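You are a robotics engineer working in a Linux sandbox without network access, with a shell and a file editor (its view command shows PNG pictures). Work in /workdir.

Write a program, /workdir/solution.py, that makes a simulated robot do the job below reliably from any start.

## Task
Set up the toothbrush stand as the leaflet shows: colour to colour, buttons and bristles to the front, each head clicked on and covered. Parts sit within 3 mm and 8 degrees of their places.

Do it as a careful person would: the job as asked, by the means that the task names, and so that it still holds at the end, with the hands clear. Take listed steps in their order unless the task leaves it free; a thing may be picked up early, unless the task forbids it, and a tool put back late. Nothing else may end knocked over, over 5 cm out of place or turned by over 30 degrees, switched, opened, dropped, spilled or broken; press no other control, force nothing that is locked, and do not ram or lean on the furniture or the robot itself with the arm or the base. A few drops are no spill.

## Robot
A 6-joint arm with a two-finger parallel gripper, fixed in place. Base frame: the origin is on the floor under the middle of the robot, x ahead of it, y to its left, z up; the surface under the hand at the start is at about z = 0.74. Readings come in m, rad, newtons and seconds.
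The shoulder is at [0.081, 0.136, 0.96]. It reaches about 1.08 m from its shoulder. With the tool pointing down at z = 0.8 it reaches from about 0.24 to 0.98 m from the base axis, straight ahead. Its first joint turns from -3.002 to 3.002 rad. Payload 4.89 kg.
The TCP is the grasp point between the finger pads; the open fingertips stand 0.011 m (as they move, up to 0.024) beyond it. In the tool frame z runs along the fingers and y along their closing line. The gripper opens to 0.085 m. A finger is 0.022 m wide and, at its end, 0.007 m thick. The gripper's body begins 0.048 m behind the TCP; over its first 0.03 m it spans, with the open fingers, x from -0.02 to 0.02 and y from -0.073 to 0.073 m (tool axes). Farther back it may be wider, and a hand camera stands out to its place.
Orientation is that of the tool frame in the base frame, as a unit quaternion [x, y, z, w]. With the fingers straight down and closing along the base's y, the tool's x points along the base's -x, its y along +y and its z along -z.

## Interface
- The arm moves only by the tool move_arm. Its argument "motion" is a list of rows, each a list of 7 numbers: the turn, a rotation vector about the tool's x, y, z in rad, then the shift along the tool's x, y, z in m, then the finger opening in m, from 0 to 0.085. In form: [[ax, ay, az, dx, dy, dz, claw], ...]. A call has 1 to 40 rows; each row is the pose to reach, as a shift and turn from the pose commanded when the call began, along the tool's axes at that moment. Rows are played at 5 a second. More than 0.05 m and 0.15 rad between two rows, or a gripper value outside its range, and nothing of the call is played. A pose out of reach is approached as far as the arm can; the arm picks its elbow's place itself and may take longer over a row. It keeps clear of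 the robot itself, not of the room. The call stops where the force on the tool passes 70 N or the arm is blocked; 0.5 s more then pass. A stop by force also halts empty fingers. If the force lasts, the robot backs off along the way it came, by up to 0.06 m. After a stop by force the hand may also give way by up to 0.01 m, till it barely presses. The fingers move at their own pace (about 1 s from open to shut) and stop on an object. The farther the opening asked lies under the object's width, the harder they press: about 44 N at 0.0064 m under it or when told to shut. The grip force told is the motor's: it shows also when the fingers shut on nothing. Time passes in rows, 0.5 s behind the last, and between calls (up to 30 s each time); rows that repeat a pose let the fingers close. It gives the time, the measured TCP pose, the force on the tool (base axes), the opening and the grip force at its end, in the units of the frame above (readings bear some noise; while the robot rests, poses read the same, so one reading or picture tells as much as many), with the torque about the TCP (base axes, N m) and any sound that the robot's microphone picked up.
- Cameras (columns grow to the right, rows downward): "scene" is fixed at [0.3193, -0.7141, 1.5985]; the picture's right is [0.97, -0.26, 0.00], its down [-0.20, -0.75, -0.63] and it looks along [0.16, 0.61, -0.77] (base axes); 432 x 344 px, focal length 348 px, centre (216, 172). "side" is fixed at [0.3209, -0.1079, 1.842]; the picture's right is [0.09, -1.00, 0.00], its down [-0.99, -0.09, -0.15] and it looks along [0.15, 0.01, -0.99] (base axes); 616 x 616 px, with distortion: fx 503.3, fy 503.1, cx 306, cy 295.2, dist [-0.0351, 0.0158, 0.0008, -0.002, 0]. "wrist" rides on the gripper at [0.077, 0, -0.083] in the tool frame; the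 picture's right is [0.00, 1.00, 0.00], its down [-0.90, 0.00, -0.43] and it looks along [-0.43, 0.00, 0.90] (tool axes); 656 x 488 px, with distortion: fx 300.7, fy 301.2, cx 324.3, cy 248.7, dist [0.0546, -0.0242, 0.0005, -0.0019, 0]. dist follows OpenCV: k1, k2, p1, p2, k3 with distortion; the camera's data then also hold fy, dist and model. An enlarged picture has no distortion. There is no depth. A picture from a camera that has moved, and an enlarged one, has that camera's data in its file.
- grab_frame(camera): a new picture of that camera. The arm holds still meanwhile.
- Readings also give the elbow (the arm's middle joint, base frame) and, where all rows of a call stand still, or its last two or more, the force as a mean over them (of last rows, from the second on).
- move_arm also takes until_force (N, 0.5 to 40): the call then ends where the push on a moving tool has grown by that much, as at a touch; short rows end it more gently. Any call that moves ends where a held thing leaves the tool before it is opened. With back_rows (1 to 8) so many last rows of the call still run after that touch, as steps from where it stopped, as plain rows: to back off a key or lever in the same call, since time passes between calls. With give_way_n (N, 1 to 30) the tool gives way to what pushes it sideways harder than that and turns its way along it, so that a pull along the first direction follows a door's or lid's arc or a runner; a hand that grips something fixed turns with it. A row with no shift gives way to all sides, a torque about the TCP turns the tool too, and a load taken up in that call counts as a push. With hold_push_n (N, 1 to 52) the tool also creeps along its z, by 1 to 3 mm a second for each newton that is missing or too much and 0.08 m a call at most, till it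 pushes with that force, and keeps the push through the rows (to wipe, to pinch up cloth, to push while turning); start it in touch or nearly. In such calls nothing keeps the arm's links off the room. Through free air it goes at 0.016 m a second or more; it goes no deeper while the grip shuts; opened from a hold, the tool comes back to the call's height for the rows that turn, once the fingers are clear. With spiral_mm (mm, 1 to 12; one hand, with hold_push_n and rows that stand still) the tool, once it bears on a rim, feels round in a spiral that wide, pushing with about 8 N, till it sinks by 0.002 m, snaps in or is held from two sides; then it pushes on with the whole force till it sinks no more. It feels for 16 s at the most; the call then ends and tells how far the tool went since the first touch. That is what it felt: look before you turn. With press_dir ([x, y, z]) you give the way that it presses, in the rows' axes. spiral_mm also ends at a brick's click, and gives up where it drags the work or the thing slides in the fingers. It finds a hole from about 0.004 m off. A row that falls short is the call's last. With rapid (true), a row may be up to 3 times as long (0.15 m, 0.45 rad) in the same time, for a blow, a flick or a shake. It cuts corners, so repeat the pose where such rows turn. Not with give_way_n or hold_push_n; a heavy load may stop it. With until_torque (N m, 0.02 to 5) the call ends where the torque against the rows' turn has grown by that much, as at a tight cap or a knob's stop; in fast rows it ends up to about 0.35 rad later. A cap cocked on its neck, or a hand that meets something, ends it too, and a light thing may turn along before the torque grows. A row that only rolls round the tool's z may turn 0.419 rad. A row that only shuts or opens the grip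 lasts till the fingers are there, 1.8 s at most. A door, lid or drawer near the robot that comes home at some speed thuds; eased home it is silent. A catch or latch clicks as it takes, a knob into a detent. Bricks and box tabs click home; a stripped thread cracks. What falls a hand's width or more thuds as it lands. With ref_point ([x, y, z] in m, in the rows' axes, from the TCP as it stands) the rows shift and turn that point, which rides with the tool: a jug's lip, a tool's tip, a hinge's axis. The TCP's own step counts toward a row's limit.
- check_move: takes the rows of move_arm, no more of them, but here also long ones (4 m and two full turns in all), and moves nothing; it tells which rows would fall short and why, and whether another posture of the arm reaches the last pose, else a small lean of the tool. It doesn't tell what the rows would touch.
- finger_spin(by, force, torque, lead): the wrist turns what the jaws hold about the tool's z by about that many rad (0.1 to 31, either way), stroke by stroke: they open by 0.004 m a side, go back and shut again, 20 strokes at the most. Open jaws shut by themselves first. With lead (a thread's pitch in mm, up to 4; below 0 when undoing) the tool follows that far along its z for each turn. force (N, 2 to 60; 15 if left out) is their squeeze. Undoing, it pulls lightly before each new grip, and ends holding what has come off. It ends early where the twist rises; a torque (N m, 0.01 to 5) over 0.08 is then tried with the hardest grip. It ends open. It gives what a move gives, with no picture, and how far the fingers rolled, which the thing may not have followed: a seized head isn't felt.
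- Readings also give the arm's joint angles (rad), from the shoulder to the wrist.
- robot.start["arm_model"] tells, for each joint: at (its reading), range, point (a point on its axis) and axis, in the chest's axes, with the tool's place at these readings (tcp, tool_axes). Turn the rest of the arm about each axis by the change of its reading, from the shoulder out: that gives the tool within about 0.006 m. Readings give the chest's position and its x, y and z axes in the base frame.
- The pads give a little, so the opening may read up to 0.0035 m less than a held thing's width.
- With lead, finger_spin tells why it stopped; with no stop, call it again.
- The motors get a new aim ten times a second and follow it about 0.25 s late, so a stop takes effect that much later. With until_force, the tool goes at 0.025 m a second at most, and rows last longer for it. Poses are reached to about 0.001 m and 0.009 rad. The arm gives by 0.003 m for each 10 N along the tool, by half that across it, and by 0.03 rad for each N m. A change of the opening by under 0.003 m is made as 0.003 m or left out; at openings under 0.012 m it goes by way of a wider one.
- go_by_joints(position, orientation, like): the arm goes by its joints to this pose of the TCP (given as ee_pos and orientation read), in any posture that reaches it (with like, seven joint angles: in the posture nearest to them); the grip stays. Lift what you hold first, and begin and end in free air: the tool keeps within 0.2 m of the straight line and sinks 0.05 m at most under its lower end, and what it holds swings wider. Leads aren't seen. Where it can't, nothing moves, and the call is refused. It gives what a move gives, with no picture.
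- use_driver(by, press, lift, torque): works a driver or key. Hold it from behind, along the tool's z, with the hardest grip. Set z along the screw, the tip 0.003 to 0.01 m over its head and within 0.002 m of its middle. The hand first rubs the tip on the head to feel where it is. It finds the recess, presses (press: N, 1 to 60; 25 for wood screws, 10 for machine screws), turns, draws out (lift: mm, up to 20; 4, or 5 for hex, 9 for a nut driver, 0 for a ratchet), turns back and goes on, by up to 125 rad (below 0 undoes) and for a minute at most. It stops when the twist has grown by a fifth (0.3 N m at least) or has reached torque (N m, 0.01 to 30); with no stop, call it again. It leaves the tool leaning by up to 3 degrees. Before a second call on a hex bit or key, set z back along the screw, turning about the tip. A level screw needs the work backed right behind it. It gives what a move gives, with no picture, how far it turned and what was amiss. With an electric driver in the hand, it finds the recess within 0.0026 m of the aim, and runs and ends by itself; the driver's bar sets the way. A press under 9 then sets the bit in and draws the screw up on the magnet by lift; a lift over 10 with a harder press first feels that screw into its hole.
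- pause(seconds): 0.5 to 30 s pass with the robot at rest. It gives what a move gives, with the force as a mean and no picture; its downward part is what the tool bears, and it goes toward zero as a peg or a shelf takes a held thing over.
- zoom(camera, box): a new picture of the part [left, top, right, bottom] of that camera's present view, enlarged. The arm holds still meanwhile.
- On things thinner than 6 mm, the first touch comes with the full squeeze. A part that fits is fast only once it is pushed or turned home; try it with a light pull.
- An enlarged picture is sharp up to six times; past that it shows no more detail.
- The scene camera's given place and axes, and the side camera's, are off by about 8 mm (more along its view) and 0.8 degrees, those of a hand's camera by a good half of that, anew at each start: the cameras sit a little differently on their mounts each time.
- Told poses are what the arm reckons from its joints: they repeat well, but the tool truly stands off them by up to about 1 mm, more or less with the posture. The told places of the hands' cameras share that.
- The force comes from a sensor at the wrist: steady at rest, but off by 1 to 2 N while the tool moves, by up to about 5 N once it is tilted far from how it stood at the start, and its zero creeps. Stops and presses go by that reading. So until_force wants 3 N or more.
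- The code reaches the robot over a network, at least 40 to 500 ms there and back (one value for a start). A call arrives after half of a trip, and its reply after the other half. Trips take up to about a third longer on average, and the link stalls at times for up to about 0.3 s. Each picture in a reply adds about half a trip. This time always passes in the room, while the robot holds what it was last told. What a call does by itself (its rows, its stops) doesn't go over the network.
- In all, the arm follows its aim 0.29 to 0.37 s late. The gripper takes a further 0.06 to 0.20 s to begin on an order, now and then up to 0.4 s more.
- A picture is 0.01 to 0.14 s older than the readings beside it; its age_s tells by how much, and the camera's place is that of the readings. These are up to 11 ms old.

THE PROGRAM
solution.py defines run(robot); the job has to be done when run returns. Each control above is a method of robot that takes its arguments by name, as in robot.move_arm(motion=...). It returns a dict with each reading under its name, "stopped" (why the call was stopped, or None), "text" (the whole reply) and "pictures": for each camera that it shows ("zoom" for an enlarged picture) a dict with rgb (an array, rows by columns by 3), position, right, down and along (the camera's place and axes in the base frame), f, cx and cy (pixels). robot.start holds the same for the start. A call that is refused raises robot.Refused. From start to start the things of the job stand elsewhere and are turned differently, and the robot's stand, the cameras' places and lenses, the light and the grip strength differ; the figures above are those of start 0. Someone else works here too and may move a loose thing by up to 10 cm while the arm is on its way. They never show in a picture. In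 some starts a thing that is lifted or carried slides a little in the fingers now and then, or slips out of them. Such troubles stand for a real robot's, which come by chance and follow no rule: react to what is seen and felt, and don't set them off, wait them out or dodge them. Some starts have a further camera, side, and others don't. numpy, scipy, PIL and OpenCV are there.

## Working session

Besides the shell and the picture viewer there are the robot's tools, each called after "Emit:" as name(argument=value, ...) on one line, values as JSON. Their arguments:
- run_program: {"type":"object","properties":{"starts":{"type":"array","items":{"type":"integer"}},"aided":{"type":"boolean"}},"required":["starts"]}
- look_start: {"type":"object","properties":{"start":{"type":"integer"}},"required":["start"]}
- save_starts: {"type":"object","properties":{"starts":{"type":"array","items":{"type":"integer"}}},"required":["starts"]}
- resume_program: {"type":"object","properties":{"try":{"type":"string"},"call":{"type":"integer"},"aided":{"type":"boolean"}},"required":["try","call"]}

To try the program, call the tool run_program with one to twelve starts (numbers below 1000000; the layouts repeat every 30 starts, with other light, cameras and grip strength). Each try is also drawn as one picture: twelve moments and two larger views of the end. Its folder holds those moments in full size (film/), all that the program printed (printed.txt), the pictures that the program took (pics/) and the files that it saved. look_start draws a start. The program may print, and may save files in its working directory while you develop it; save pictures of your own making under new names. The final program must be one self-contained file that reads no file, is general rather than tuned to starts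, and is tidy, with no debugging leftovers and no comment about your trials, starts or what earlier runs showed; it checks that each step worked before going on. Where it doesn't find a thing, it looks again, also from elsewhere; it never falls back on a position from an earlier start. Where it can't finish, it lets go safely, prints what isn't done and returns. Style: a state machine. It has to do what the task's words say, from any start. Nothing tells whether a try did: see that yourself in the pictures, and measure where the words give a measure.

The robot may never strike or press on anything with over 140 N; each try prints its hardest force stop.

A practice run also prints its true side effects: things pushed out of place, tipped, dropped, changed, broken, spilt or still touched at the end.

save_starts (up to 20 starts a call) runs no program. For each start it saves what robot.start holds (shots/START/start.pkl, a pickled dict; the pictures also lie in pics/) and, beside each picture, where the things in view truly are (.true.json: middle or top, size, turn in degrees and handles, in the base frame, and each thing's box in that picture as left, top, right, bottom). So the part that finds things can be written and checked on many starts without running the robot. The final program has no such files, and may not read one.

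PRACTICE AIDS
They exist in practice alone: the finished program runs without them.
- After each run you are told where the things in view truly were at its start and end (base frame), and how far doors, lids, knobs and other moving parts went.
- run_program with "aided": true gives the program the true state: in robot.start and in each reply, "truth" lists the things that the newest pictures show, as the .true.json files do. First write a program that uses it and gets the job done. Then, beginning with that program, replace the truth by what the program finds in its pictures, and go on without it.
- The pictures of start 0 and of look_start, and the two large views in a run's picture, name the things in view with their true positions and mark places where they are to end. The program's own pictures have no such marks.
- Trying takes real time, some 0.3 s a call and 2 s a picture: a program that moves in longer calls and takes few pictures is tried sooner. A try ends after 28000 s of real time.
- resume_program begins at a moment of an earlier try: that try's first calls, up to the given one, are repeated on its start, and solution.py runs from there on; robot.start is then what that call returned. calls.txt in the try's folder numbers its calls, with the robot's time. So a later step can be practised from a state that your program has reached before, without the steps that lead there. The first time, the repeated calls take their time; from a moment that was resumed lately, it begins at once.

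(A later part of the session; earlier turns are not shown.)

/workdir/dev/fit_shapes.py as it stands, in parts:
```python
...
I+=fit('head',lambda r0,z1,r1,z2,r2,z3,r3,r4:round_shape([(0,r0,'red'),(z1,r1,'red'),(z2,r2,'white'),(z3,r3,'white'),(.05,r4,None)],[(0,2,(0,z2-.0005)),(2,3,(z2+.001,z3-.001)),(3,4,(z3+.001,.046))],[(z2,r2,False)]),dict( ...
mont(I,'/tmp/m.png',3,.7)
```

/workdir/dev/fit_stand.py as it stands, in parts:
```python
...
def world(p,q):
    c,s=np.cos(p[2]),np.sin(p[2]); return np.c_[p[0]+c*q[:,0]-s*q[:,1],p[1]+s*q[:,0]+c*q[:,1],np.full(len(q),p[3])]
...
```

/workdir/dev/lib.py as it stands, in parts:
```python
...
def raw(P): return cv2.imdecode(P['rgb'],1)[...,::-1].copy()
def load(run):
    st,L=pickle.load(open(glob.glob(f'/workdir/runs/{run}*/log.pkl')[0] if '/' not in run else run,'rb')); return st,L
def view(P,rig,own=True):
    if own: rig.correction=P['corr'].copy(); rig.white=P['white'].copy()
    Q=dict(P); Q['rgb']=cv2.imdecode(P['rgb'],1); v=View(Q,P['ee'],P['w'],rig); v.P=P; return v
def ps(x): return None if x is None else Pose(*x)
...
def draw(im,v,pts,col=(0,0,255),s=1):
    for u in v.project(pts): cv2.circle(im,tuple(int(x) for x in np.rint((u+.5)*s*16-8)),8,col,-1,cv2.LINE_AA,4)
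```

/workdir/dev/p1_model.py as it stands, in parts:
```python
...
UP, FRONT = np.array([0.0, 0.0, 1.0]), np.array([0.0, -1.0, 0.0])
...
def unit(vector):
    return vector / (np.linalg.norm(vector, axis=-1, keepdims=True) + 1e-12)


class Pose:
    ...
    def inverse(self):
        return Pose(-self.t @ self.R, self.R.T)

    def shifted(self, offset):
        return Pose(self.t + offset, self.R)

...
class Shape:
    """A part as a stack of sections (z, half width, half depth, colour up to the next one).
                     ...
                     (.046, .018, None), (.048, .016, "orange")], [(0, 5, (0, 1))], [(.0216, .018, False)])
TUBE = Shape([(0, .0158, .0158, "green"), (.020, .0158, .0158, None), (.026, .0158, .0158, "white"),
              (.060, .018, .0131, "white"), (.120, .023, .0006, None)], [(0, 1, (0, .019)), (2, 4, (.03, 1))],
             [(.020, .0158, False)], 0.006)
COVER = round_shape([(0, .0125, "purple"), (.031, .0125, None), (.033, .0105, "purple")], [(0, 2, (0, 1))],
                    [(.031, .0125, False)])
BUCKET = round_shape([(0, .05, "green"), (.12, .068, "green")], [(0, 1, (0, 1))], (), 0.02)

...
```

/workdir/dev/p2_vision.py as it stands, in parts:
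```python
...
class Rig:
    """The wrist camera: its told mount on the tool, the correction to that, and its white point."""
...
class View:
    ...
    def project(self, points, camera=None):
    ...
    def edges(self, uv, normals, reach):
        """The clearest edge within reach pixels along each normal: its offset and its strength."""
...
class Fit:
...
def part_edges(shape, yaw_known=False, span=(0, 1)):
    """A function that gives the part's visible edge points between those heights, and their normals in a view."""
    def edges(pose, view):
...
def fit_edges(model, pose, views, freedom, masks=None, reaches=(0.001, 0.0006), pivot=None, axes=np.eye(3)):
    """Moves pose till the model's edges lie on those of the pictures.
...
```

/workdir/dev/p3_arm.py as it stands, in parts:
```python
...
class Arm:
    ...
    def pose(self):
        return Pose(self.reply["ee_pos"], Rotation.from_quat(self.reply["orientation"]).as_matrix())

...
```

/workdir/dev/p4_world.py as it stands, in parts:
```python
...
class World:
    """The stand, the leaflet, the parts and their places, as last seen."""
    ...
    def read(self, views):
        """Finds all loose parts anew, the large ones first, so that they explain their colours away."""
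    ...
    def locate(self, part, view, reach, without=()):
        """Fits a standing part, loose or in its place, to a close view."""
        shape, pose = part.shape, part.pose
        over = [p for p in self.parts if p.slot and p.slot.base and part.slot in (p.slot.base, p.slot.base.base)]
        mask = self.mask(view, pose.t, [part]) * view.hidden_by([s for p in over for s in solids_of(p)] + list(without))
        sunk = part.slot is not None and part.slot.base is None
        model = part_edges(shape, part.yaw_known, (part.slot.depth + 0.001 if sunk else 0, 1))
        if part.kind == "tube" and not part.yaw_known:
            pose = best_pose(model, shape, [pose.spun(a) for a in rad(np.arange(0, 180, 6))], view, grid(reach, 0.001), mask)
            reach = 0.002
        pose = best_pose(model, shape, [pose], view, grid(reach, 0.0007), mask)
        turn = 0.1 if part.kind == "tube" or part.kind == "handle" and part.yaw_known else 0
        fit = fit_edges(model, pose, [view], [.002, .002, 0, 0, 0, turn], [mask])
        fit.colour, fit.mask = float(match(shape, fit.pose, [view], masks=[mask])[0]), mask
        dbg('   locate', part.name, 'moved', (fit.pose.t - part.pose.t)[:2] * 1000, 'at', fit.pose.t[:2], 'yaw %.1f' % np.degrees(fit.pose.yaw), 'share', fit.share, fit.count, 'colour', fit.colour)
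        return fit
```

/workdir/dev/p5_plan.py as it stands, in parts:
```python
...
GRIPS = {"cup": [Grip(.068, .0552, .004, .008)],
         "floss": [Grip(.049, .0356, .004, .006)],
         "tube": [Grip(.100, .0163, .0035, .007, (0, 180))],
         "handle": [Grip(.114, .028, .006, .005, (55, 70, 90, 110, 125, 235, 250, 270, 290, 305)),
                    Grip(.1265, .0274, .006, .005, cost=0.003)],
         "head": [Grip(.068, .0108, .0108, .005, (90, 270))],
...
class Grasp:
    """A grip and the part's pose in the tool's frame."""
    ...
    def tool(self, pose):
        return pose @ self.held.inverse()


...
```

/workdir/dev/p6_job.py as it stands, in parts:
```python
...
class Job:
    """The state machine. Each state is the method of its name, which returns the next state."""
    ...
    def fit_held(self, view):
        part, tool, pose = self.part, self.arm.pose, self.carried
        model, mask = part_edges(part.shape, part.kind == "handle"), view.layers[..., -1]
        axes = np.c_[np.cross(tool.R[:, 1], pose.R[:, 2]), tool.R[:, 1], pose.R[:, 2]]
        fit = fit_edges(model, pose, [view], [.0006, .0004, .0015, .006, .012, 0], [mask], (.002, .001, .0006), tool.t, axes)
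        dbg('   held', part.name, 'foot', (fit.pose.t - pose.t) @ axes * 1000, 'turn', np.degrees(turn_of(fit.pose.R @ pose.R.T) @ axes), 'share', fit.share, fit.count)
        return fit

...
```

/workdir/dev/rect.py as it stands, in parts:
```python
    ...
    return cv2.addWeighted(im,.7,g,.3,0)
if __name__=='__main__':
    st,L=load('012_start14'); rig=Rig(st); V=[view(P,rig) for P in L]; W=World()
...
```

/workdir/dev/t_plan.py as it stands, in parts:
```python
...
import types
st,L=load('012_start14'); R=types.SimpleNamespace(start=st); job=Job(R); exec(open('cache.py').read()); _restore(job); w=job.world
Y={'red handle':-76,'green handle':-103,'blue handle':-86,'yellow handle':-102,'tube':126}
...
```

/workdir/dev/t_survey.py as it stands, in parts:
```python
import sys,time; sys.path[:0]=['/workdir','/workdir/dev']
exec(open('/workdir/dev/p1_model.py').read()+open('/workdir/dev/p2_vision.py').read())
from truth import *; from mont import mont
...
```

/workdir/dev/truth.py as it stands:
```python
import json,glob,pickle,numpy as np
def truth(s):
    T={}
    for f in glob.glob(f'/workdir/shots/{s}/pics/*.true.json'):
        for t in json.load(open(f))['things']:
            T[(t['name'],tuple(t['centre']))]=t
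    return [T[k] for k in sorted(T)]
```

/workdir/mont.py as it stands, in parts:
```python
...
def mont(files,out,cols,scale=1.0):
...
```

Emit:
run_program(starts=[14,3])

```text
start 14: the program ran to its end; ended at 191 s after 103 calls; force stops 0; side effects: dental paste is still touched; picture: runs/015_start14/film.png
truly, at the start (base frame, m): toothbrush stand middle [0.727, -0.137, 0.754], turned -90.0 degrees; red toothbrush handle middle [0.551, -0.017, 0.818], turned -76.0 degrees; head cover middle [0.545, -0.278, 0.756], turned -106.0 degrees; yellow toothbrush handle middle [0.701, 0.045, 0.818], turned -102.0 degrees; head cover middle [0.597, -0.361, 0.756], turned 134.0 degrees; green toothbrush handle middle [0.755, 0.22, 0.818], turned -103.0 degrees; head cover middle [0.646, -0.433, 0.756], turned -63.0 degrees; blue toothbrush handle middle [0.603, 0.006, 0.818], turned -86.0 degrees; head cover middle [0.698, -0.496, 0.756], turned 153.0 degrees; rinse cup middle [0.775, 0.054, 0.779], turned -177.0 degrees; toothpaste tube middle [0.669, 0.111, 0.8], turned 126.0 degrees; floss pot middle [0.661, -0.363, 0.764], turned 6.0 degrees; rinse cup middle [0.592, -0.094, 0.779], turned 31.0 degrees; red brush head middle [0.792, -0.434, 0.786], turned -85.0 degrees; yellow brush head middle [0.785, -0.346, 0.786], turned -85.0 degrees; green brush head middle [0.796, -0.478, 0.786], turned -85.0 degrees
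truly, at the end (base frame, m): toothbrush stand middle [0.727, -0.137, 0.754], turned -90.0 degrees; red toothbrush handle middle [0.551, -0.017, 0.818], turned -76.0 degrees; head cover middle [0.545, -0.278, 0.756], turned -106.0 degrees; yellow toothbrush handle middle [0.701, 0.045, 0.818], turned -102.0 degrees; head cover middle [0.597, -0.361, 0.756], turned 134.0 degrees; green toothbrush handle middle [0.755, 0.22, 0.818], turned -103.0 degrees; head cover middle [0.646, -0.433, 0.756], turned -63.0 degrees; blue toothbrush handle middle [0.603, 0.006, 0.818], turned -86.0 degrees; head cover middle [0.698, -0.496, 0.756], turned 153.0 degrees; rinse cup middle [0.758, -0.225, 0.787], turned -161.0 degrees; toothpaste tube middle [0.757, -0.112, 0.851], turned 90.0 degrees; floss pot middle [0.757, -0.162, 0.772], turned -9.0 degrees; rinse cup middle [0.757, -0.049, 0.787], turned 46.0 degrees; red brush head middle [0.792, -0.434, 0.786], turned -85.0 degrees; yellow brush head middle [0.785, -0.346, 0.786], turned -85.0 degrees; green brush head middle [0.796, -0.478, 0.786], turned -85.0 degrees
aim: the tube doesn't show in the fingers
pictures 35 real 151 s

start 3: the program ran to its end; ended at 263 s after 125 calls; force stops 0; side effects: dental paste is still touched; picture: runs/015_start3/film.png
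truly, at the start (base frame, m): toothbrush stand middle [0.587, -0.121, 0.754], turned -85.0 degrees; red toothbrush handle middle [0.433, 0.028, 0.818], turned -80.0 degrees; head cover middle [0.403, -0.269, 0.756], turned 174.0 degrees; yellow toothbrush handle middle [0.635, 0.128, 0.818], turned -88.0 degrees; head cover middle [0.53, -0.374, 0.756], turned -74.0 degrees; green toothbrush handle middle [0.586, 0.095, 0.818], turned -29.0 degrees; head cover middle [0.566, -0.435, 0.756], turned -102.0 degrees; blue toothbrush handle middle [0.424, 0.116, 0.818], turned -78.0 degrees; head cover middle [0.475, -0.356, 0.756], turned -142.0 degrees; rinse cup middle [0.762, 0.262, 0.779], turned -115.0 degrees; toothpaste tube middle [0.476, 0.212, 0.8], turned -108.0 degrees; floss pot middle [0.387, -0.39, 0.764], turned 133.0 degrees; rinse cup middle [0.533, -0.514, 0.779], turned 51.0 degrees; red brush head middle [0.626, -0.43, 0.786], turned -96.0 degrees; yellow brush head middle [0.636, -0.343, 0.786], turned -96.0 degrees; green brush head middle [0.622, -0.474, 0.786], turned -96.0 degrees
truly, at the end (base frame, m): toothbrush stand middle [0.587, -0.121, 0.754], turned -85.0 degrees; red toothbrush handle middle [0.433, 0.028, 0.818], turned -80.0 degrees; head cover middle [0.403, -0.269, 0.756], turned 174.0 degrees; yellow toothbrush handle middle [0.635, 0.128, 0.818], turned -88.0 degrees; head cover middle [0.53, -0.374, 0.756], turned -74.0 degrees; green toothbrush handle middle [0.586, 0.095, 0.818], turned -29.0 degrees; head cover middle [0.566, -0.435, 0.756], turned -102.0 degrees; blue toothbrush handle middle [0.424, 0.116, 0.818], turned -78.0 degrees; head cover middle [0.475, -0.356, 0.756], turned -142.0 degrees; rinse cup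 middle [0.625, -0.206, 0.787], turned -169.0 degrees; toothpaste tube middle [0.615, -0.093, 0.85], turned 97.0 degrees; floss pot middle [0.619, -0.143, 0.772], turned 137.0 degrees; rinse cup middle [0.61, -0.031, 0.787], turned 85.0 degrees; red brush head middle [0.626, -0.43, 0.786], turned -96.0 degrees; yellow brush head middle [0.636, -0.343, 0.786], turned -96.0 degrees; green brush head middle [0.622, -0.474, 0.786], turned -96.0 degrees
approach: the cover isn't where it was
aim: the tube doesn't show in the fingers
pictures 43 real 208 s
```

```bash
cd /workdir; grep -v "play\|there?" runs/015_start14/dbg.txt | grep -v "== [CGRVIA]" | sed 's/  */ /g' | cut -c1-150 | head -120
```

```text
[1] == SURVEY None t 0.0000
[36] calibrated 8 (array([ 0.7275, -0.1378, 0.7406]), np.float64(-89.78413277160075), 0.00015251235042241121) [ 0.0004 0.0009 -0.011 -0.0039 -0.0027 0
[36] plan 0.0680 score 0.0120 az -30.0000 tilt 0.0000
[39] locate cup moved [ 0.6764 -0.1607] at [ 0.5927 -0.0939] yaw 0.0 share 0.6238 189 colour 0.6512
[49] held cup foot [-1.592 0.1596 0.3502] turn [-0.0838 0.666 0.0028] share 0.6696 154
[49] stand [0.0013 0.0204 0. ] 0.9667 87
[51] left 0.3342 stopped in row 13: the force on the tool changed by as much as was asked; the commanded pose now lies on the row's line, as far along
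[54] locate cup moved [-0.1793 0.4187] at [ 0.757 -0.0493] yaw 15.2 share 0.8755 239 colour 0.4645
[54] VERIFY left cup True [-0.178 0.4391 0. ] -0.0000
[54] plan 0.0680 score 0.0119 az -45.0000 tilt 0.0000
[57] locate cup moved [-1.9745 -0.5183] at [0.7756 0.0543] yaw 0.0 share 0.6700 203 colour 0.6418
[63] held cup foot [-0.8218 0.2 0.2044] turn [-0.0923 0.5137 -0.0002] share 0.6096 139
[63] stand [ 0.5027 -0.2332 0. ] 1.0000 55
[68] left 0.4027 stopped in row 13: the force on the tool changed by as much as was asked; the commanded pose now lies on the row's line, as far along
[71] locate cup moved [-0.013 0.2589] at [ 0.7584 -0.2257] yaw 15.2 share 0.6777 185 colour 0.4041
[71] VERIFY right cup True [0.4896 0.0257 0. ] -0.0000
[71] plan 0.0490 score 0.0078 az -45.0000 tilt 0.0000
[74] locate floss moved [ 0.6385 -0.2781] at [ 0.661 -0.3639] yaw 0.0 share 0.9350 115 colour 0.9371
[81] held floss foot [ 0.5568 0.3451 -0.2555] turn [ 0.0531 -0.6203 -0.0007] share 0.9381 91
[81] stand [ 0.2952 -0.0849 0. ] 1.0000 97
[86] left -0.2585 stopped in row 13: the force on the tool changed by as much as was asked; the commanded pose now lies on the row's line, as far alon
[89] locate floss moved [-0.194 0.8883] at [ 0.7577 -0.1619] yaw -14.8 share 0.9425 82 colour 0.7241
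[89] VERIFY right floss True [0.1012 0.8034 0. ] -0.0000
[91] locate tube moved [-0.493 -1.4399] at [0.6698 0.1107] yaw -54.7 share 0.7568 140 colour 1.0144
[91] plan 0.1000 score 0.0119 az -54.6660 tilt 0.0000
[94] locate tube moved [ 0.0969 -0.0706] at [0.6699 0.1106] yaw -53.9 share 0.5217 72 colour 0.7754
[104] held tube foot [ 1.3195 -0.6255 -1.6275] turn [ 0.0811 -0.6251 -0.0033] share 0.4032 50
[104] !! TROUBLE AIM the tube doesn't show in the fingers
```

```bash
cd /workdir/dev && cat > ov.py <<'EOF'
from lib import *
import types
def setup(st,P):
    job=Job(types.SimpleNamespace(start=st)); w=job.world; v=view(P,job.arm.rig); w.stand=ps(P['stand']); w.leaflet=ps(P['leaflet'])
    for p,x,s in zip(w.parts,P['poses'],P['slots']):
        p.pose=ps(x); p.yaw_known=True
        if s is not None: p.slot=w.slots[s]; p.slot.part=p
    job.part=None if P['part'] is None else w.parts[P['part']]
    return job,v
def drawfit(im,v,fit):
    for _,p,uv,n,tol in fit.edges:
        e=((v.project(fit.pose(p))-uv)*n).sum(1)/tol
        for u,k in zip(v.project(fit.pose(p)),e): cv2.circle(im,tuple(int(x) for x in np.rint(u*16)),14,(0,255,0) if abs(k)<1.5 else (0,0,255),-1,cv2.LINE_AA,4)
def overlay(st,P):
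    job,v=setup(st,P); im=raw(P); p=job.part
    if p is not None and P['f']>330:
        if P['held'] is not None:
            job.plan=Grasp(GRIPS[p.kind][0],ps(P['held'])); job.arm.reply=dict(ee_pos=v.tool.t,orientation=Rotation.from_matrix(v.tool.R).as_quat()); f=job.fit_held(v)
        else:
            if 'inspect' in P['tag']: p.yaw_known=False
            f=job.world.locate(p,v,.008)
        pts,_=part_edges(p.shape)(f.pose,v); draw(im,v,f.pose(pts),(255,0,0)); drawfit(im,v,f)
    cv2.putText(im,'%d %s'%(P['call'],P['tag'][:24]),(4,18),0,.6,(0,0,0),2); return im
if __name__=='__main__':
    ims=[]
    for a in sys.argv[3:]:
        run,calls=a.split(':'); st,L=load(run); ims+=[overlay(st,min(L,key=lambda P:abs(P['call']-int(c)))) for c in calls.split(',')]
    mont(ims,'/tmp/m.png',int(sys.argv[1]),float(sys.argv[2]))
EOF
grep -v "play" ../runs/015_start3/dbg.txt | grep -v "== [CGRVIA]" | sed 's/  */ /g' | cut -c1-130 | grep -v "there.* 0\.[3-9]"; python3 ov.py 3 0.8 015_start14:94,104,49,57 015_start3:126,116
```

```text
[1] == SURVEY None t 0.0000
[36] calibrated 8 (array([ 0.5868, -0.1209, 0.7403]), np.float64(-84.68908760573348), 0.00012118394319728104) [-0.0036 -0.0008 0.0
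[36] plan 0.0680 score 0.0120 az -60.0000 tilt 0.0000
[39] locate cup moved [-2.1144 3.1953] at [ 0.5327 -0.514 ] yaw 0.0 share 0.7270 229 colour 0.6709
[47] held cup foot [ 0.0116 -0.4675 0.7384] turn [-0.0627 0.4701 0.0021] share 0.6723 158
[47] stand [ 0.5314 -0.6631 0. ] 1.0000 107
[52] left 0.8375 stopped in row 12: the force on the tool changed by as much as was asked; the commanded pose now lies on the row'
[55] locate cup moved [0.0866 0.0974] at [ 0.6092 -0.0311] yaw 35.3 share 0.5956 162 colour 0.4205
[55] VERIFY left cup True [ 0.618 -0.5656 0. ] 0.0000
[55] plan 0.0680 score 0.0120 az 15.0000 tilt 0.0000
[58] locate cup moved [-1.0826 -2.5848] at [0.7622 0.2622] yaw 0.0 share 0.6139 194 colour 0.6461
[68] held cup foot [-1.0073 -0.4192 0.7971] turn [-0.0751 0.4375 0.0002] share 0.6549 148
[68] stand [-0.4988 -0.809 0. ] 1.0000 67
[73] left 0.6919 stopped in row 13: the force on the tool changed by as much as was asked; the commanded pose now lies on the row'
[76] locate cup moved [-0.0198 0.3712] at [ 0.6243 -0.2062] yaw -54.7 share 0.5662 154 colour 0.5071
[76] VERIFY right cup True [-0.5186 -0.4378 0. ] -0.0000
[76] plan 0.0490 score 0.0078 az -60.0000 tilt 0.0000
[78] there? cover 0.1109
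[78] !! TROUBLE APPROACH the cover isn't where it was
[80] == SURVEY right floss t 168.1000
[94] plan 0.0490 score 0.0078 az -60.0000 tilt 0.0000
[97] locate floss moved [-1.167 0.9831] at [ 0.3869 -0.39 ] yaw 0.0 share 0.7857 99 colour 0.8436
[105] held floss foot [ 0.6094 -0.4121 -0.0361] turn [-0.1773 -0.8167 -0.0008] share 0.8830 83
[105] stand [-0.1803 -0.6291 0. ] 1.0000 106
[110] left 0.0603 stopped in row 12: the force on the tool changed by as much as was asked; the commanded pose now lies on the row
[113] locate floss moved [-0.0593 0.0995] at [ 0.6188 -0.1435] yaw 5.3 share 0.9059 77 colour 0.8237
[113] VERIFY right floss True [-0.2395 -0.5296 0. ] -0.0000
[115] locate tube moved [ 1.5666 -1.9452] at [0.4763 0.2126] yaw 71.9 share 0.6889 124 colour 0.8168
[115] plan 0.1000 score 0.0119 az 71.9092 tilt 0.0000
[117] there? tube 0.1544
[118] locate tube moved [-0.2515 -0.1901] at [0.4761 0.2124] yaw 67.7 share 0.6423 88 colour 0.1636
[126] held tube foot [ 1.989 0.6832 -2.8214] turn [-0.0178 -0.9478 -0.0005] share 0.4254 57
[126] !! TROUBLE AIM the tube doesn't show in the fingers
   locate tube moved [ 0.097 -0.071] at [0.67  0.111] yaw -53.9 share 0.5217391304347826 72 colour 0.7753849225967161
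   held tube foot [ 0.684 -0.91  -1.219] turn [-0.064 -0.343 -0.002] share 0.41935483870967744 52
   held cup foot [-1.556  0.112  0.334] turn [-0.118  0.646  0.003] share 0.6666666666666666 154
   locate cup moved [-1.974 -0.518] at [0.776 0.054] yaw 0.0 share 0.66996699669967 203 colour 0.6417559695100452
   held tube foot [ 1.972  0.831 -3.088] turn [ 0.071 -0.948 -0.001] share 0.4626865671641791 62
   locate tube moved [ 1.567 -1.945] at [0.476 0.213] yaw 71.9 share 0.6888888888888889 124 colour 0.8168174239205708
```

View /tmp/m.png

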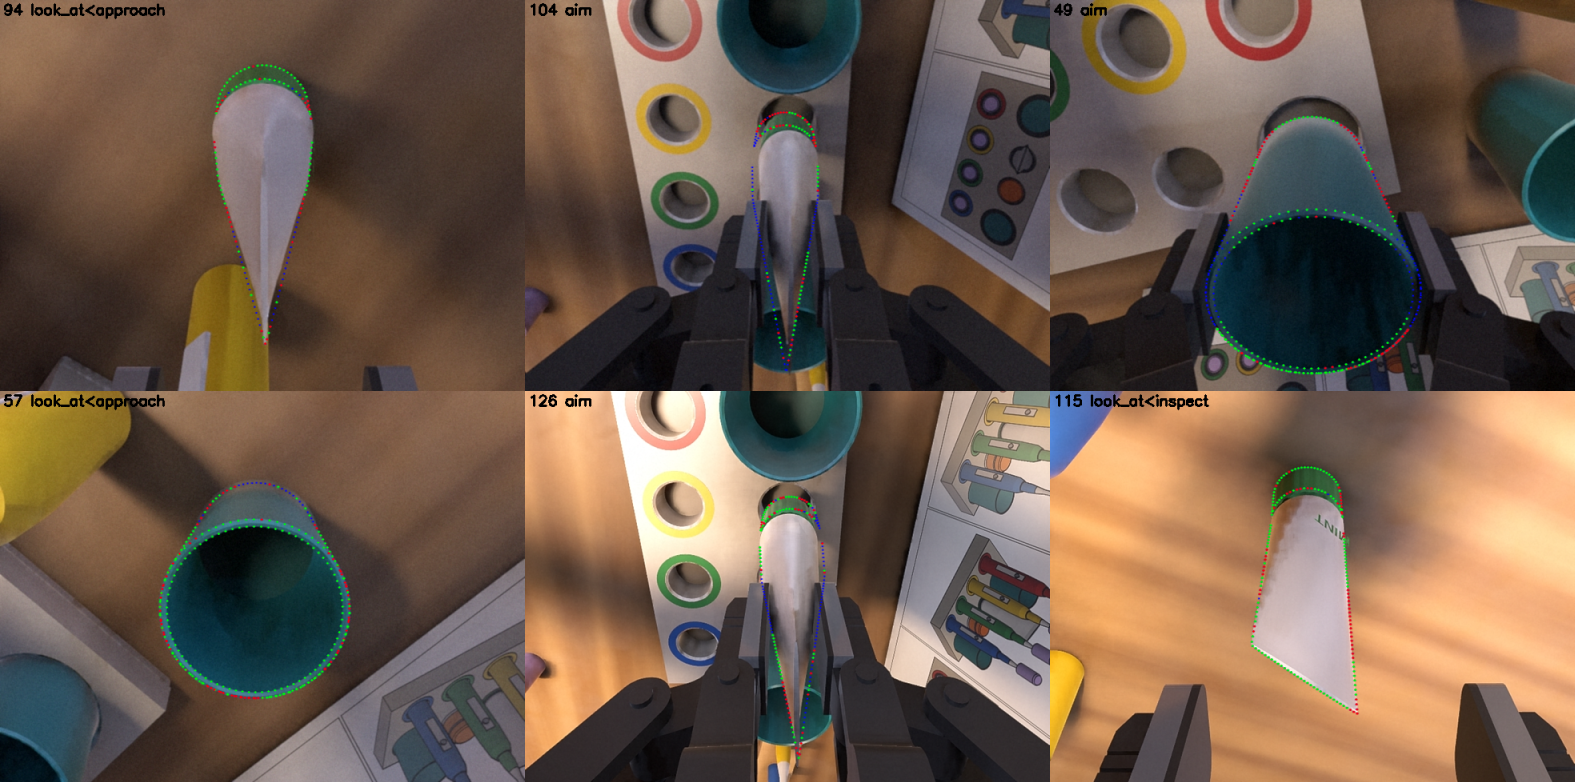

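```bash
cd /workdir/dev && python3 - <<'EOF'
s=open('p1_model.py').read()
a=s.index("TUBE = "); b=s.index("COVER = ")
s=s[:a]+'''TUBE = Shape([(0, .0158, .0158, "green"), (.020, .0158, .0158, None), (.026, .0158, .0158, "white"),
              (.060, .018, .0131, "white"), (.075, .01925, .01, "white"), (.090, .0205, .0069, "white"),
              (.105, .02175, .0037, "white"), (.120, .023, .0006, None)],
             [(0, 1, (0, .019)), (2, 3, (.027, .059)), (3, 4, (.0605, .0745)), (4, 5, (.0755, .0895)),
              (5, 6, (.0905, .1045)), (6, 7, (.1055, 1))], [(.0255, .0158, False)], 0.006)
'''+s[b:]
open('p1_model.py','w').write(s)
s=open('p4_world.py').read()
s=s.replace('''turn = 0.1 if part.kind == "tube" or part.kind == "handle" and part.yaw_known else 0''','''turn = 0.1 * (part.kind == ("handle" if part.yaw_known else "tube"))''')
open('p4_world.py','w').write(s)
EOF
python3 - <<'EOF'
from ov import *
st,L=load('012_start14'); rig=Rig(st); V=[view(P,rig) for P in L]; W=World()
def prof(v,c,zs,rf):
    d=unit((v.camera.t-c)*[1,1,0]); side=np.cross(UP,d); out=[]; D=np.linalg.norm((v.camera.t-c)[:2])
    for z in zs:
        r=rf(z); e=[]
        for s in (-1,1):
            p=c+np.array([[0,0,z+k*.0004] for k in range(-2,3)])+s*r*side*np.sqrt(1-(r/D)**2)+d*r*r/D; uv=v.project(p); du=v.project(p+s*side*1e-3)-uv; sc=np.linalg.norm(du,axis=1)
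            o,stg=v.edges(uv,du/sc[:,None],1.0*sc[0]); e.append(r*1e3+np.median(o/sc))
        out.append('%d:%.1f'%(z*1e3+.5,np.mean(e)))
    print(' '.join(out))
for v in [v for v in V if W.parts[v.P['part']].kind=='cup']:
    prof(v,np.array([.5923,-.0941,.7396]),np.arange(.002,.078,.005),lambda z:np.interp(z,[0,.078],[.0228,.0278]))
st,L=load('011_start14'); ims=[]
for a,b in ((3,22),(37,52),(67,83),(98,114),(127,140),(168,184)):
    Pa,Pb=[[P for P in L if P['call']==c][0] for c in (a,b)]
    job,v=setup(st,Pa); f=job.world.locate(job.part,v,.006); job,v=setup(st,Pb); p=job.part
    held=v.tool.inverse()@f.pose; held=held.shifted([0,-held(GRIPS[p.kind][0].height*UP)[1],0]); Pb['held']=(held.t,held.R); ims.append(overlay(st,Pb))
mont(ims,'/tmp/m.png',3,.8)
EOF
```

```text
2:23.2 7:23.4 12:23.5 17:23.6 22:23.7 27:24.1 32:24.6 37:24.9 42:25.3 47:25.6 52:26.1 57:26.4 62:26.7 67:27.0 72:27.2 77:27.8
2:23.5 7:23.4 12:23.8 17:23.7 22:23.7 27:23.9 32:24.9 37:24.9 42:25.2 47:25.7 52:25.8 57:26.5 62:26.9 67:26.8 72:27.8 77:27.8
2:22.7 7:22.9 12:23.2 17:23.4 22:23.5 27:23.8 32:24.3 37:24.5 42:25.0 47:25.3 52:25.8 57:26.2 62:26.6 67:27.0 72:27.4 77:27.7
   locate cup moved [-1.815 -0.886] at [0.775 0.054] yaw 0.0 share 0.7692307692307693 240 colour 0.7219752911680823
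   held cup foot [-0.748  0.25   0.099] turn [-0.198  0.418 -0.001] share 0.7063829787234043 166
   locate floss moved [0.6   0.686] at [ 0.661 -0.364] yaw 0.0 share 0.832 104 colour 0.9457947339986813
   held floss foot [ 0.601  0.503 -0.298] turn [ 0.099 -0.773  0.001] share 0.8865979381443299 86
   locate tube moved [-1.265 -1.054] at [0.67  0.111] yaw 126.0 share 0.8248175182481752 113 colour 0.7917471588982793
   held tube foot [ 0.736 -0.486 -0.21 ] turn [-0.178 -0.346  0.   ] share 0.352 44
   locate red handle moved [ 0.059 -0.377] at [ 0.552 -0.017] yaw -76.2 share 0.7215909090909091 127 colour 0.6971372001234887
   held red handle foot [-0.211 -0.908 -0.31 ] turn [-0.86  0.16  0.  ] share 0.6836158192090396 121
   locate red head moved [0.38  0.939] at [ 0.791 -0.434] yaw -85.0 share 0.6320754716981132 67 colour 0.7543624085354027
   held red head foot [-0.147  0.317  1.033] turn [ 0.046  0.461 -0.001] share 0.8888888888888888 64
   locate cover moved [0.883 0.881] at [ 0.698 -0.497] yaw 0.0 share 0.9886363636363636 87 colour 0.9247646042133022
   held cover foot [ 0.107  0.456 -0.708] turn [ 0.012  0.201 -0.   ] share 0.9615384615384616 50
```

View /tmp/m.png

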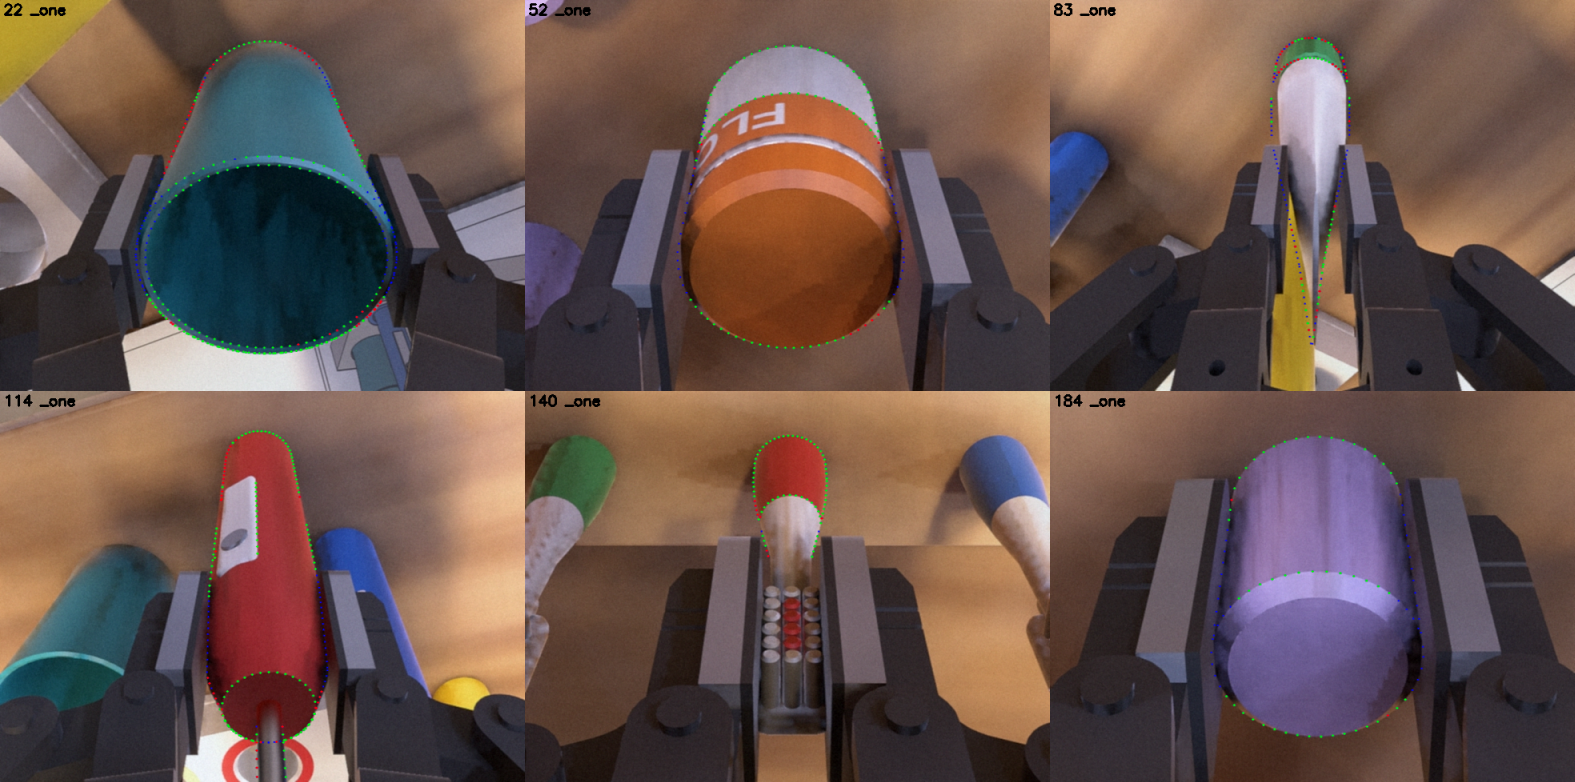

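```bash
cd /workdir/dev && python3 - <<'EOF'
from ov import *
import builtins
def scan(st,P,name):
    job,v=setup(st,P); p=job.part; pose=v.tool@ps(P['held']); tool=v.tool
    axes=np.c_[np.cross(tool.R[:,1],pose.R[:,2]),tool.R[:,1],pose.R[:,2]]; A=pose.R.T@axes; res=[]
    for ky in np.arange(0,.15,.015):
        for kx in (0,.5,1):
            S=A@np.diag([1+kx*ky,1-ky,1])@A.T; base=part_edges(p.shape)
            def model(pose,view): a,n=base(pose,view); return a@S,n
            f=fit_edges(model,pose,[v],[.0006,.0004,.0015,.006,.012,0],None,(.002,.001,.0006),tool.t,axes)
            res.append((round(f.share,2),round(ky,3),kx,((f.pose.t-pose.t)@axes*1000).round(1).tolist()))
    print(name,[tuple(float(x) if not isinstance(x,list) else x for x in r) for r in sorted(res)[::-1][:3]])
st,L=load('011_start14')
for a,b in ((3,22),(37,52),(67,83),(168,184)):
    Pa,Pb=[[P for P in L if P['call']==c][0] for c in (a,b)]
    job,v=setup(st,Pa); f=job.world.locate(job.part,v,.006); job,v=setup(st,Pb); p=job.part
    held=v.tool.inverse()@f.pose; held=held.shifted([0,-held(GRIPS[p.kind][0].height*UP)[1],0]); Pb['held']=(held.t,held.R); scan(st,Pb,p.name)
for r in ('015_start14','015_start3'):
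    st,L=load(r)
    for P in L:
        if P['held'] is not None: scan(st,P,r+' %d'%P['part'])
EOF
```

```text
   locate cup moved [-1.815 -0.886] at [0.775 0.054] yaw 0.0 share 0.7692307692307693 240 colour 0.7219752911680823
cup [(0.82, 0.015, 0.0, [-1.0, 0.7, 0.4]), (0.79, 0.015, 0.5, [-0.9, 0.7, 0.1]), (0.75, 0.03, 0.0, [-1.6, 0.7, 0.8])]
   locate floss moved [0.6   0.686] at [ 0.661 -0.364] yaw 0.0 share 0.832 104 colour 0.9457947339986813
floss [(0.89, 0.0, 1.0, [0.6, 0.5, -0.3]), (0.89, 0.0, 0.5, [0.6, 0.5, -0.3]), (0.89, 0.0, 0.0, [0.6, 0.5, -0.3])]
   locate tube moved [-1.265 -1.054] at [0.67  0.111] yaw 126.0 share 0.8248175182481752 113 colour 0.7917471588982793
tube [(0.78, 0.135, 0.0, [0.5, 0.2, -0.5]), (0.77, 0.12, 0.0, [0.9, 0.1, -1.5]), (0.7, 0.105, 0.0, [1.4, 0.1, -2.3])]
   locate cover moved [0.883 0.881] at [ 0.698 -0.497] yaw 0.0 share 0.9886363636363636 87 colour 0.9247646042133022
cover [(0.98, 0.015, 1.0, [0.3, 0.4, -1.0]), (0.96, 0.015, 0.5, [0.1, 0.4, -0.8]), (0.96, 0.015, 0.0, [-0.1, 0.4, -0.5])]
015_start14 5 [(0.73, 0.015, 0.0, [-1.4, -0.7, 0.4]), (0.69, 0.0, 1.0, [-1.5, -0.2, 0.4]), (0.69, 0.0, 0.5, [-1.5, -0.2, 0.4])]
015_start14 4 [(0.7, 0.015, 0.0, [-0.8, 0.4, 0.4]), (0.69, 0.015, 1.0, [-0.4, 0.4, -0.2]), (0.68, 0.015, 0.5, [-0.6, 0.5, 0.1])]
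015_start14 7 [(0.94, 0.0, 1.0, [0.5, 0.4, -0.2]), (0.94, 0.0, 0.5, [0.5, 0.4, -0.2]), (0.94, 0.0, 0.0, [0.5, 0.4, -0.2])]
015_start14 6 [(0.71, 0.105, 0.0, [0.7, 0.8, -0.4]), (0.7, 0.12, 0.0, [0.2, 0.7, 0.8]), (0.67, 0.105, 0.5, [1.6, 0.7, -0.6])]
015_start3 4 [(0.75, 0.0, 1.0, [0.3, -1.0, 0.6]), (0.75, 0.0, 0.5, [0.3, -1.0, 0.6]), (0.75, 0.0, 0.0, [0.3, -1.0, 0.6])]
015_start3 5 [(0.75, 0.015, 0.5, [-0.9, -0.4, 0.7]), (0.74, 0.015, 0.0, [-1.1, -0.5, 0.9]), (0.71, 0.015, 1.0, [-0.8, -0.3, 0.4])]
015_start3 7 [(0.89, 0.0, 1.0, [0.5, -0.4, -0.0]), (0.89, 0.0, 0.5, [0.5, -0.4, -0.0]), (0.89, 0.0, 0.0, [0.5, -0.4, -0.0])]
015_start3 6 [(0.63, 0.105, 0.0, [0.7, -0.5, 0.1]), (0.62, 0.09, 0.0, [1.2, -0.5, -0.9]), (0.61, 0.09, 0.5, [1.9, -0.5, -0.9])]
```

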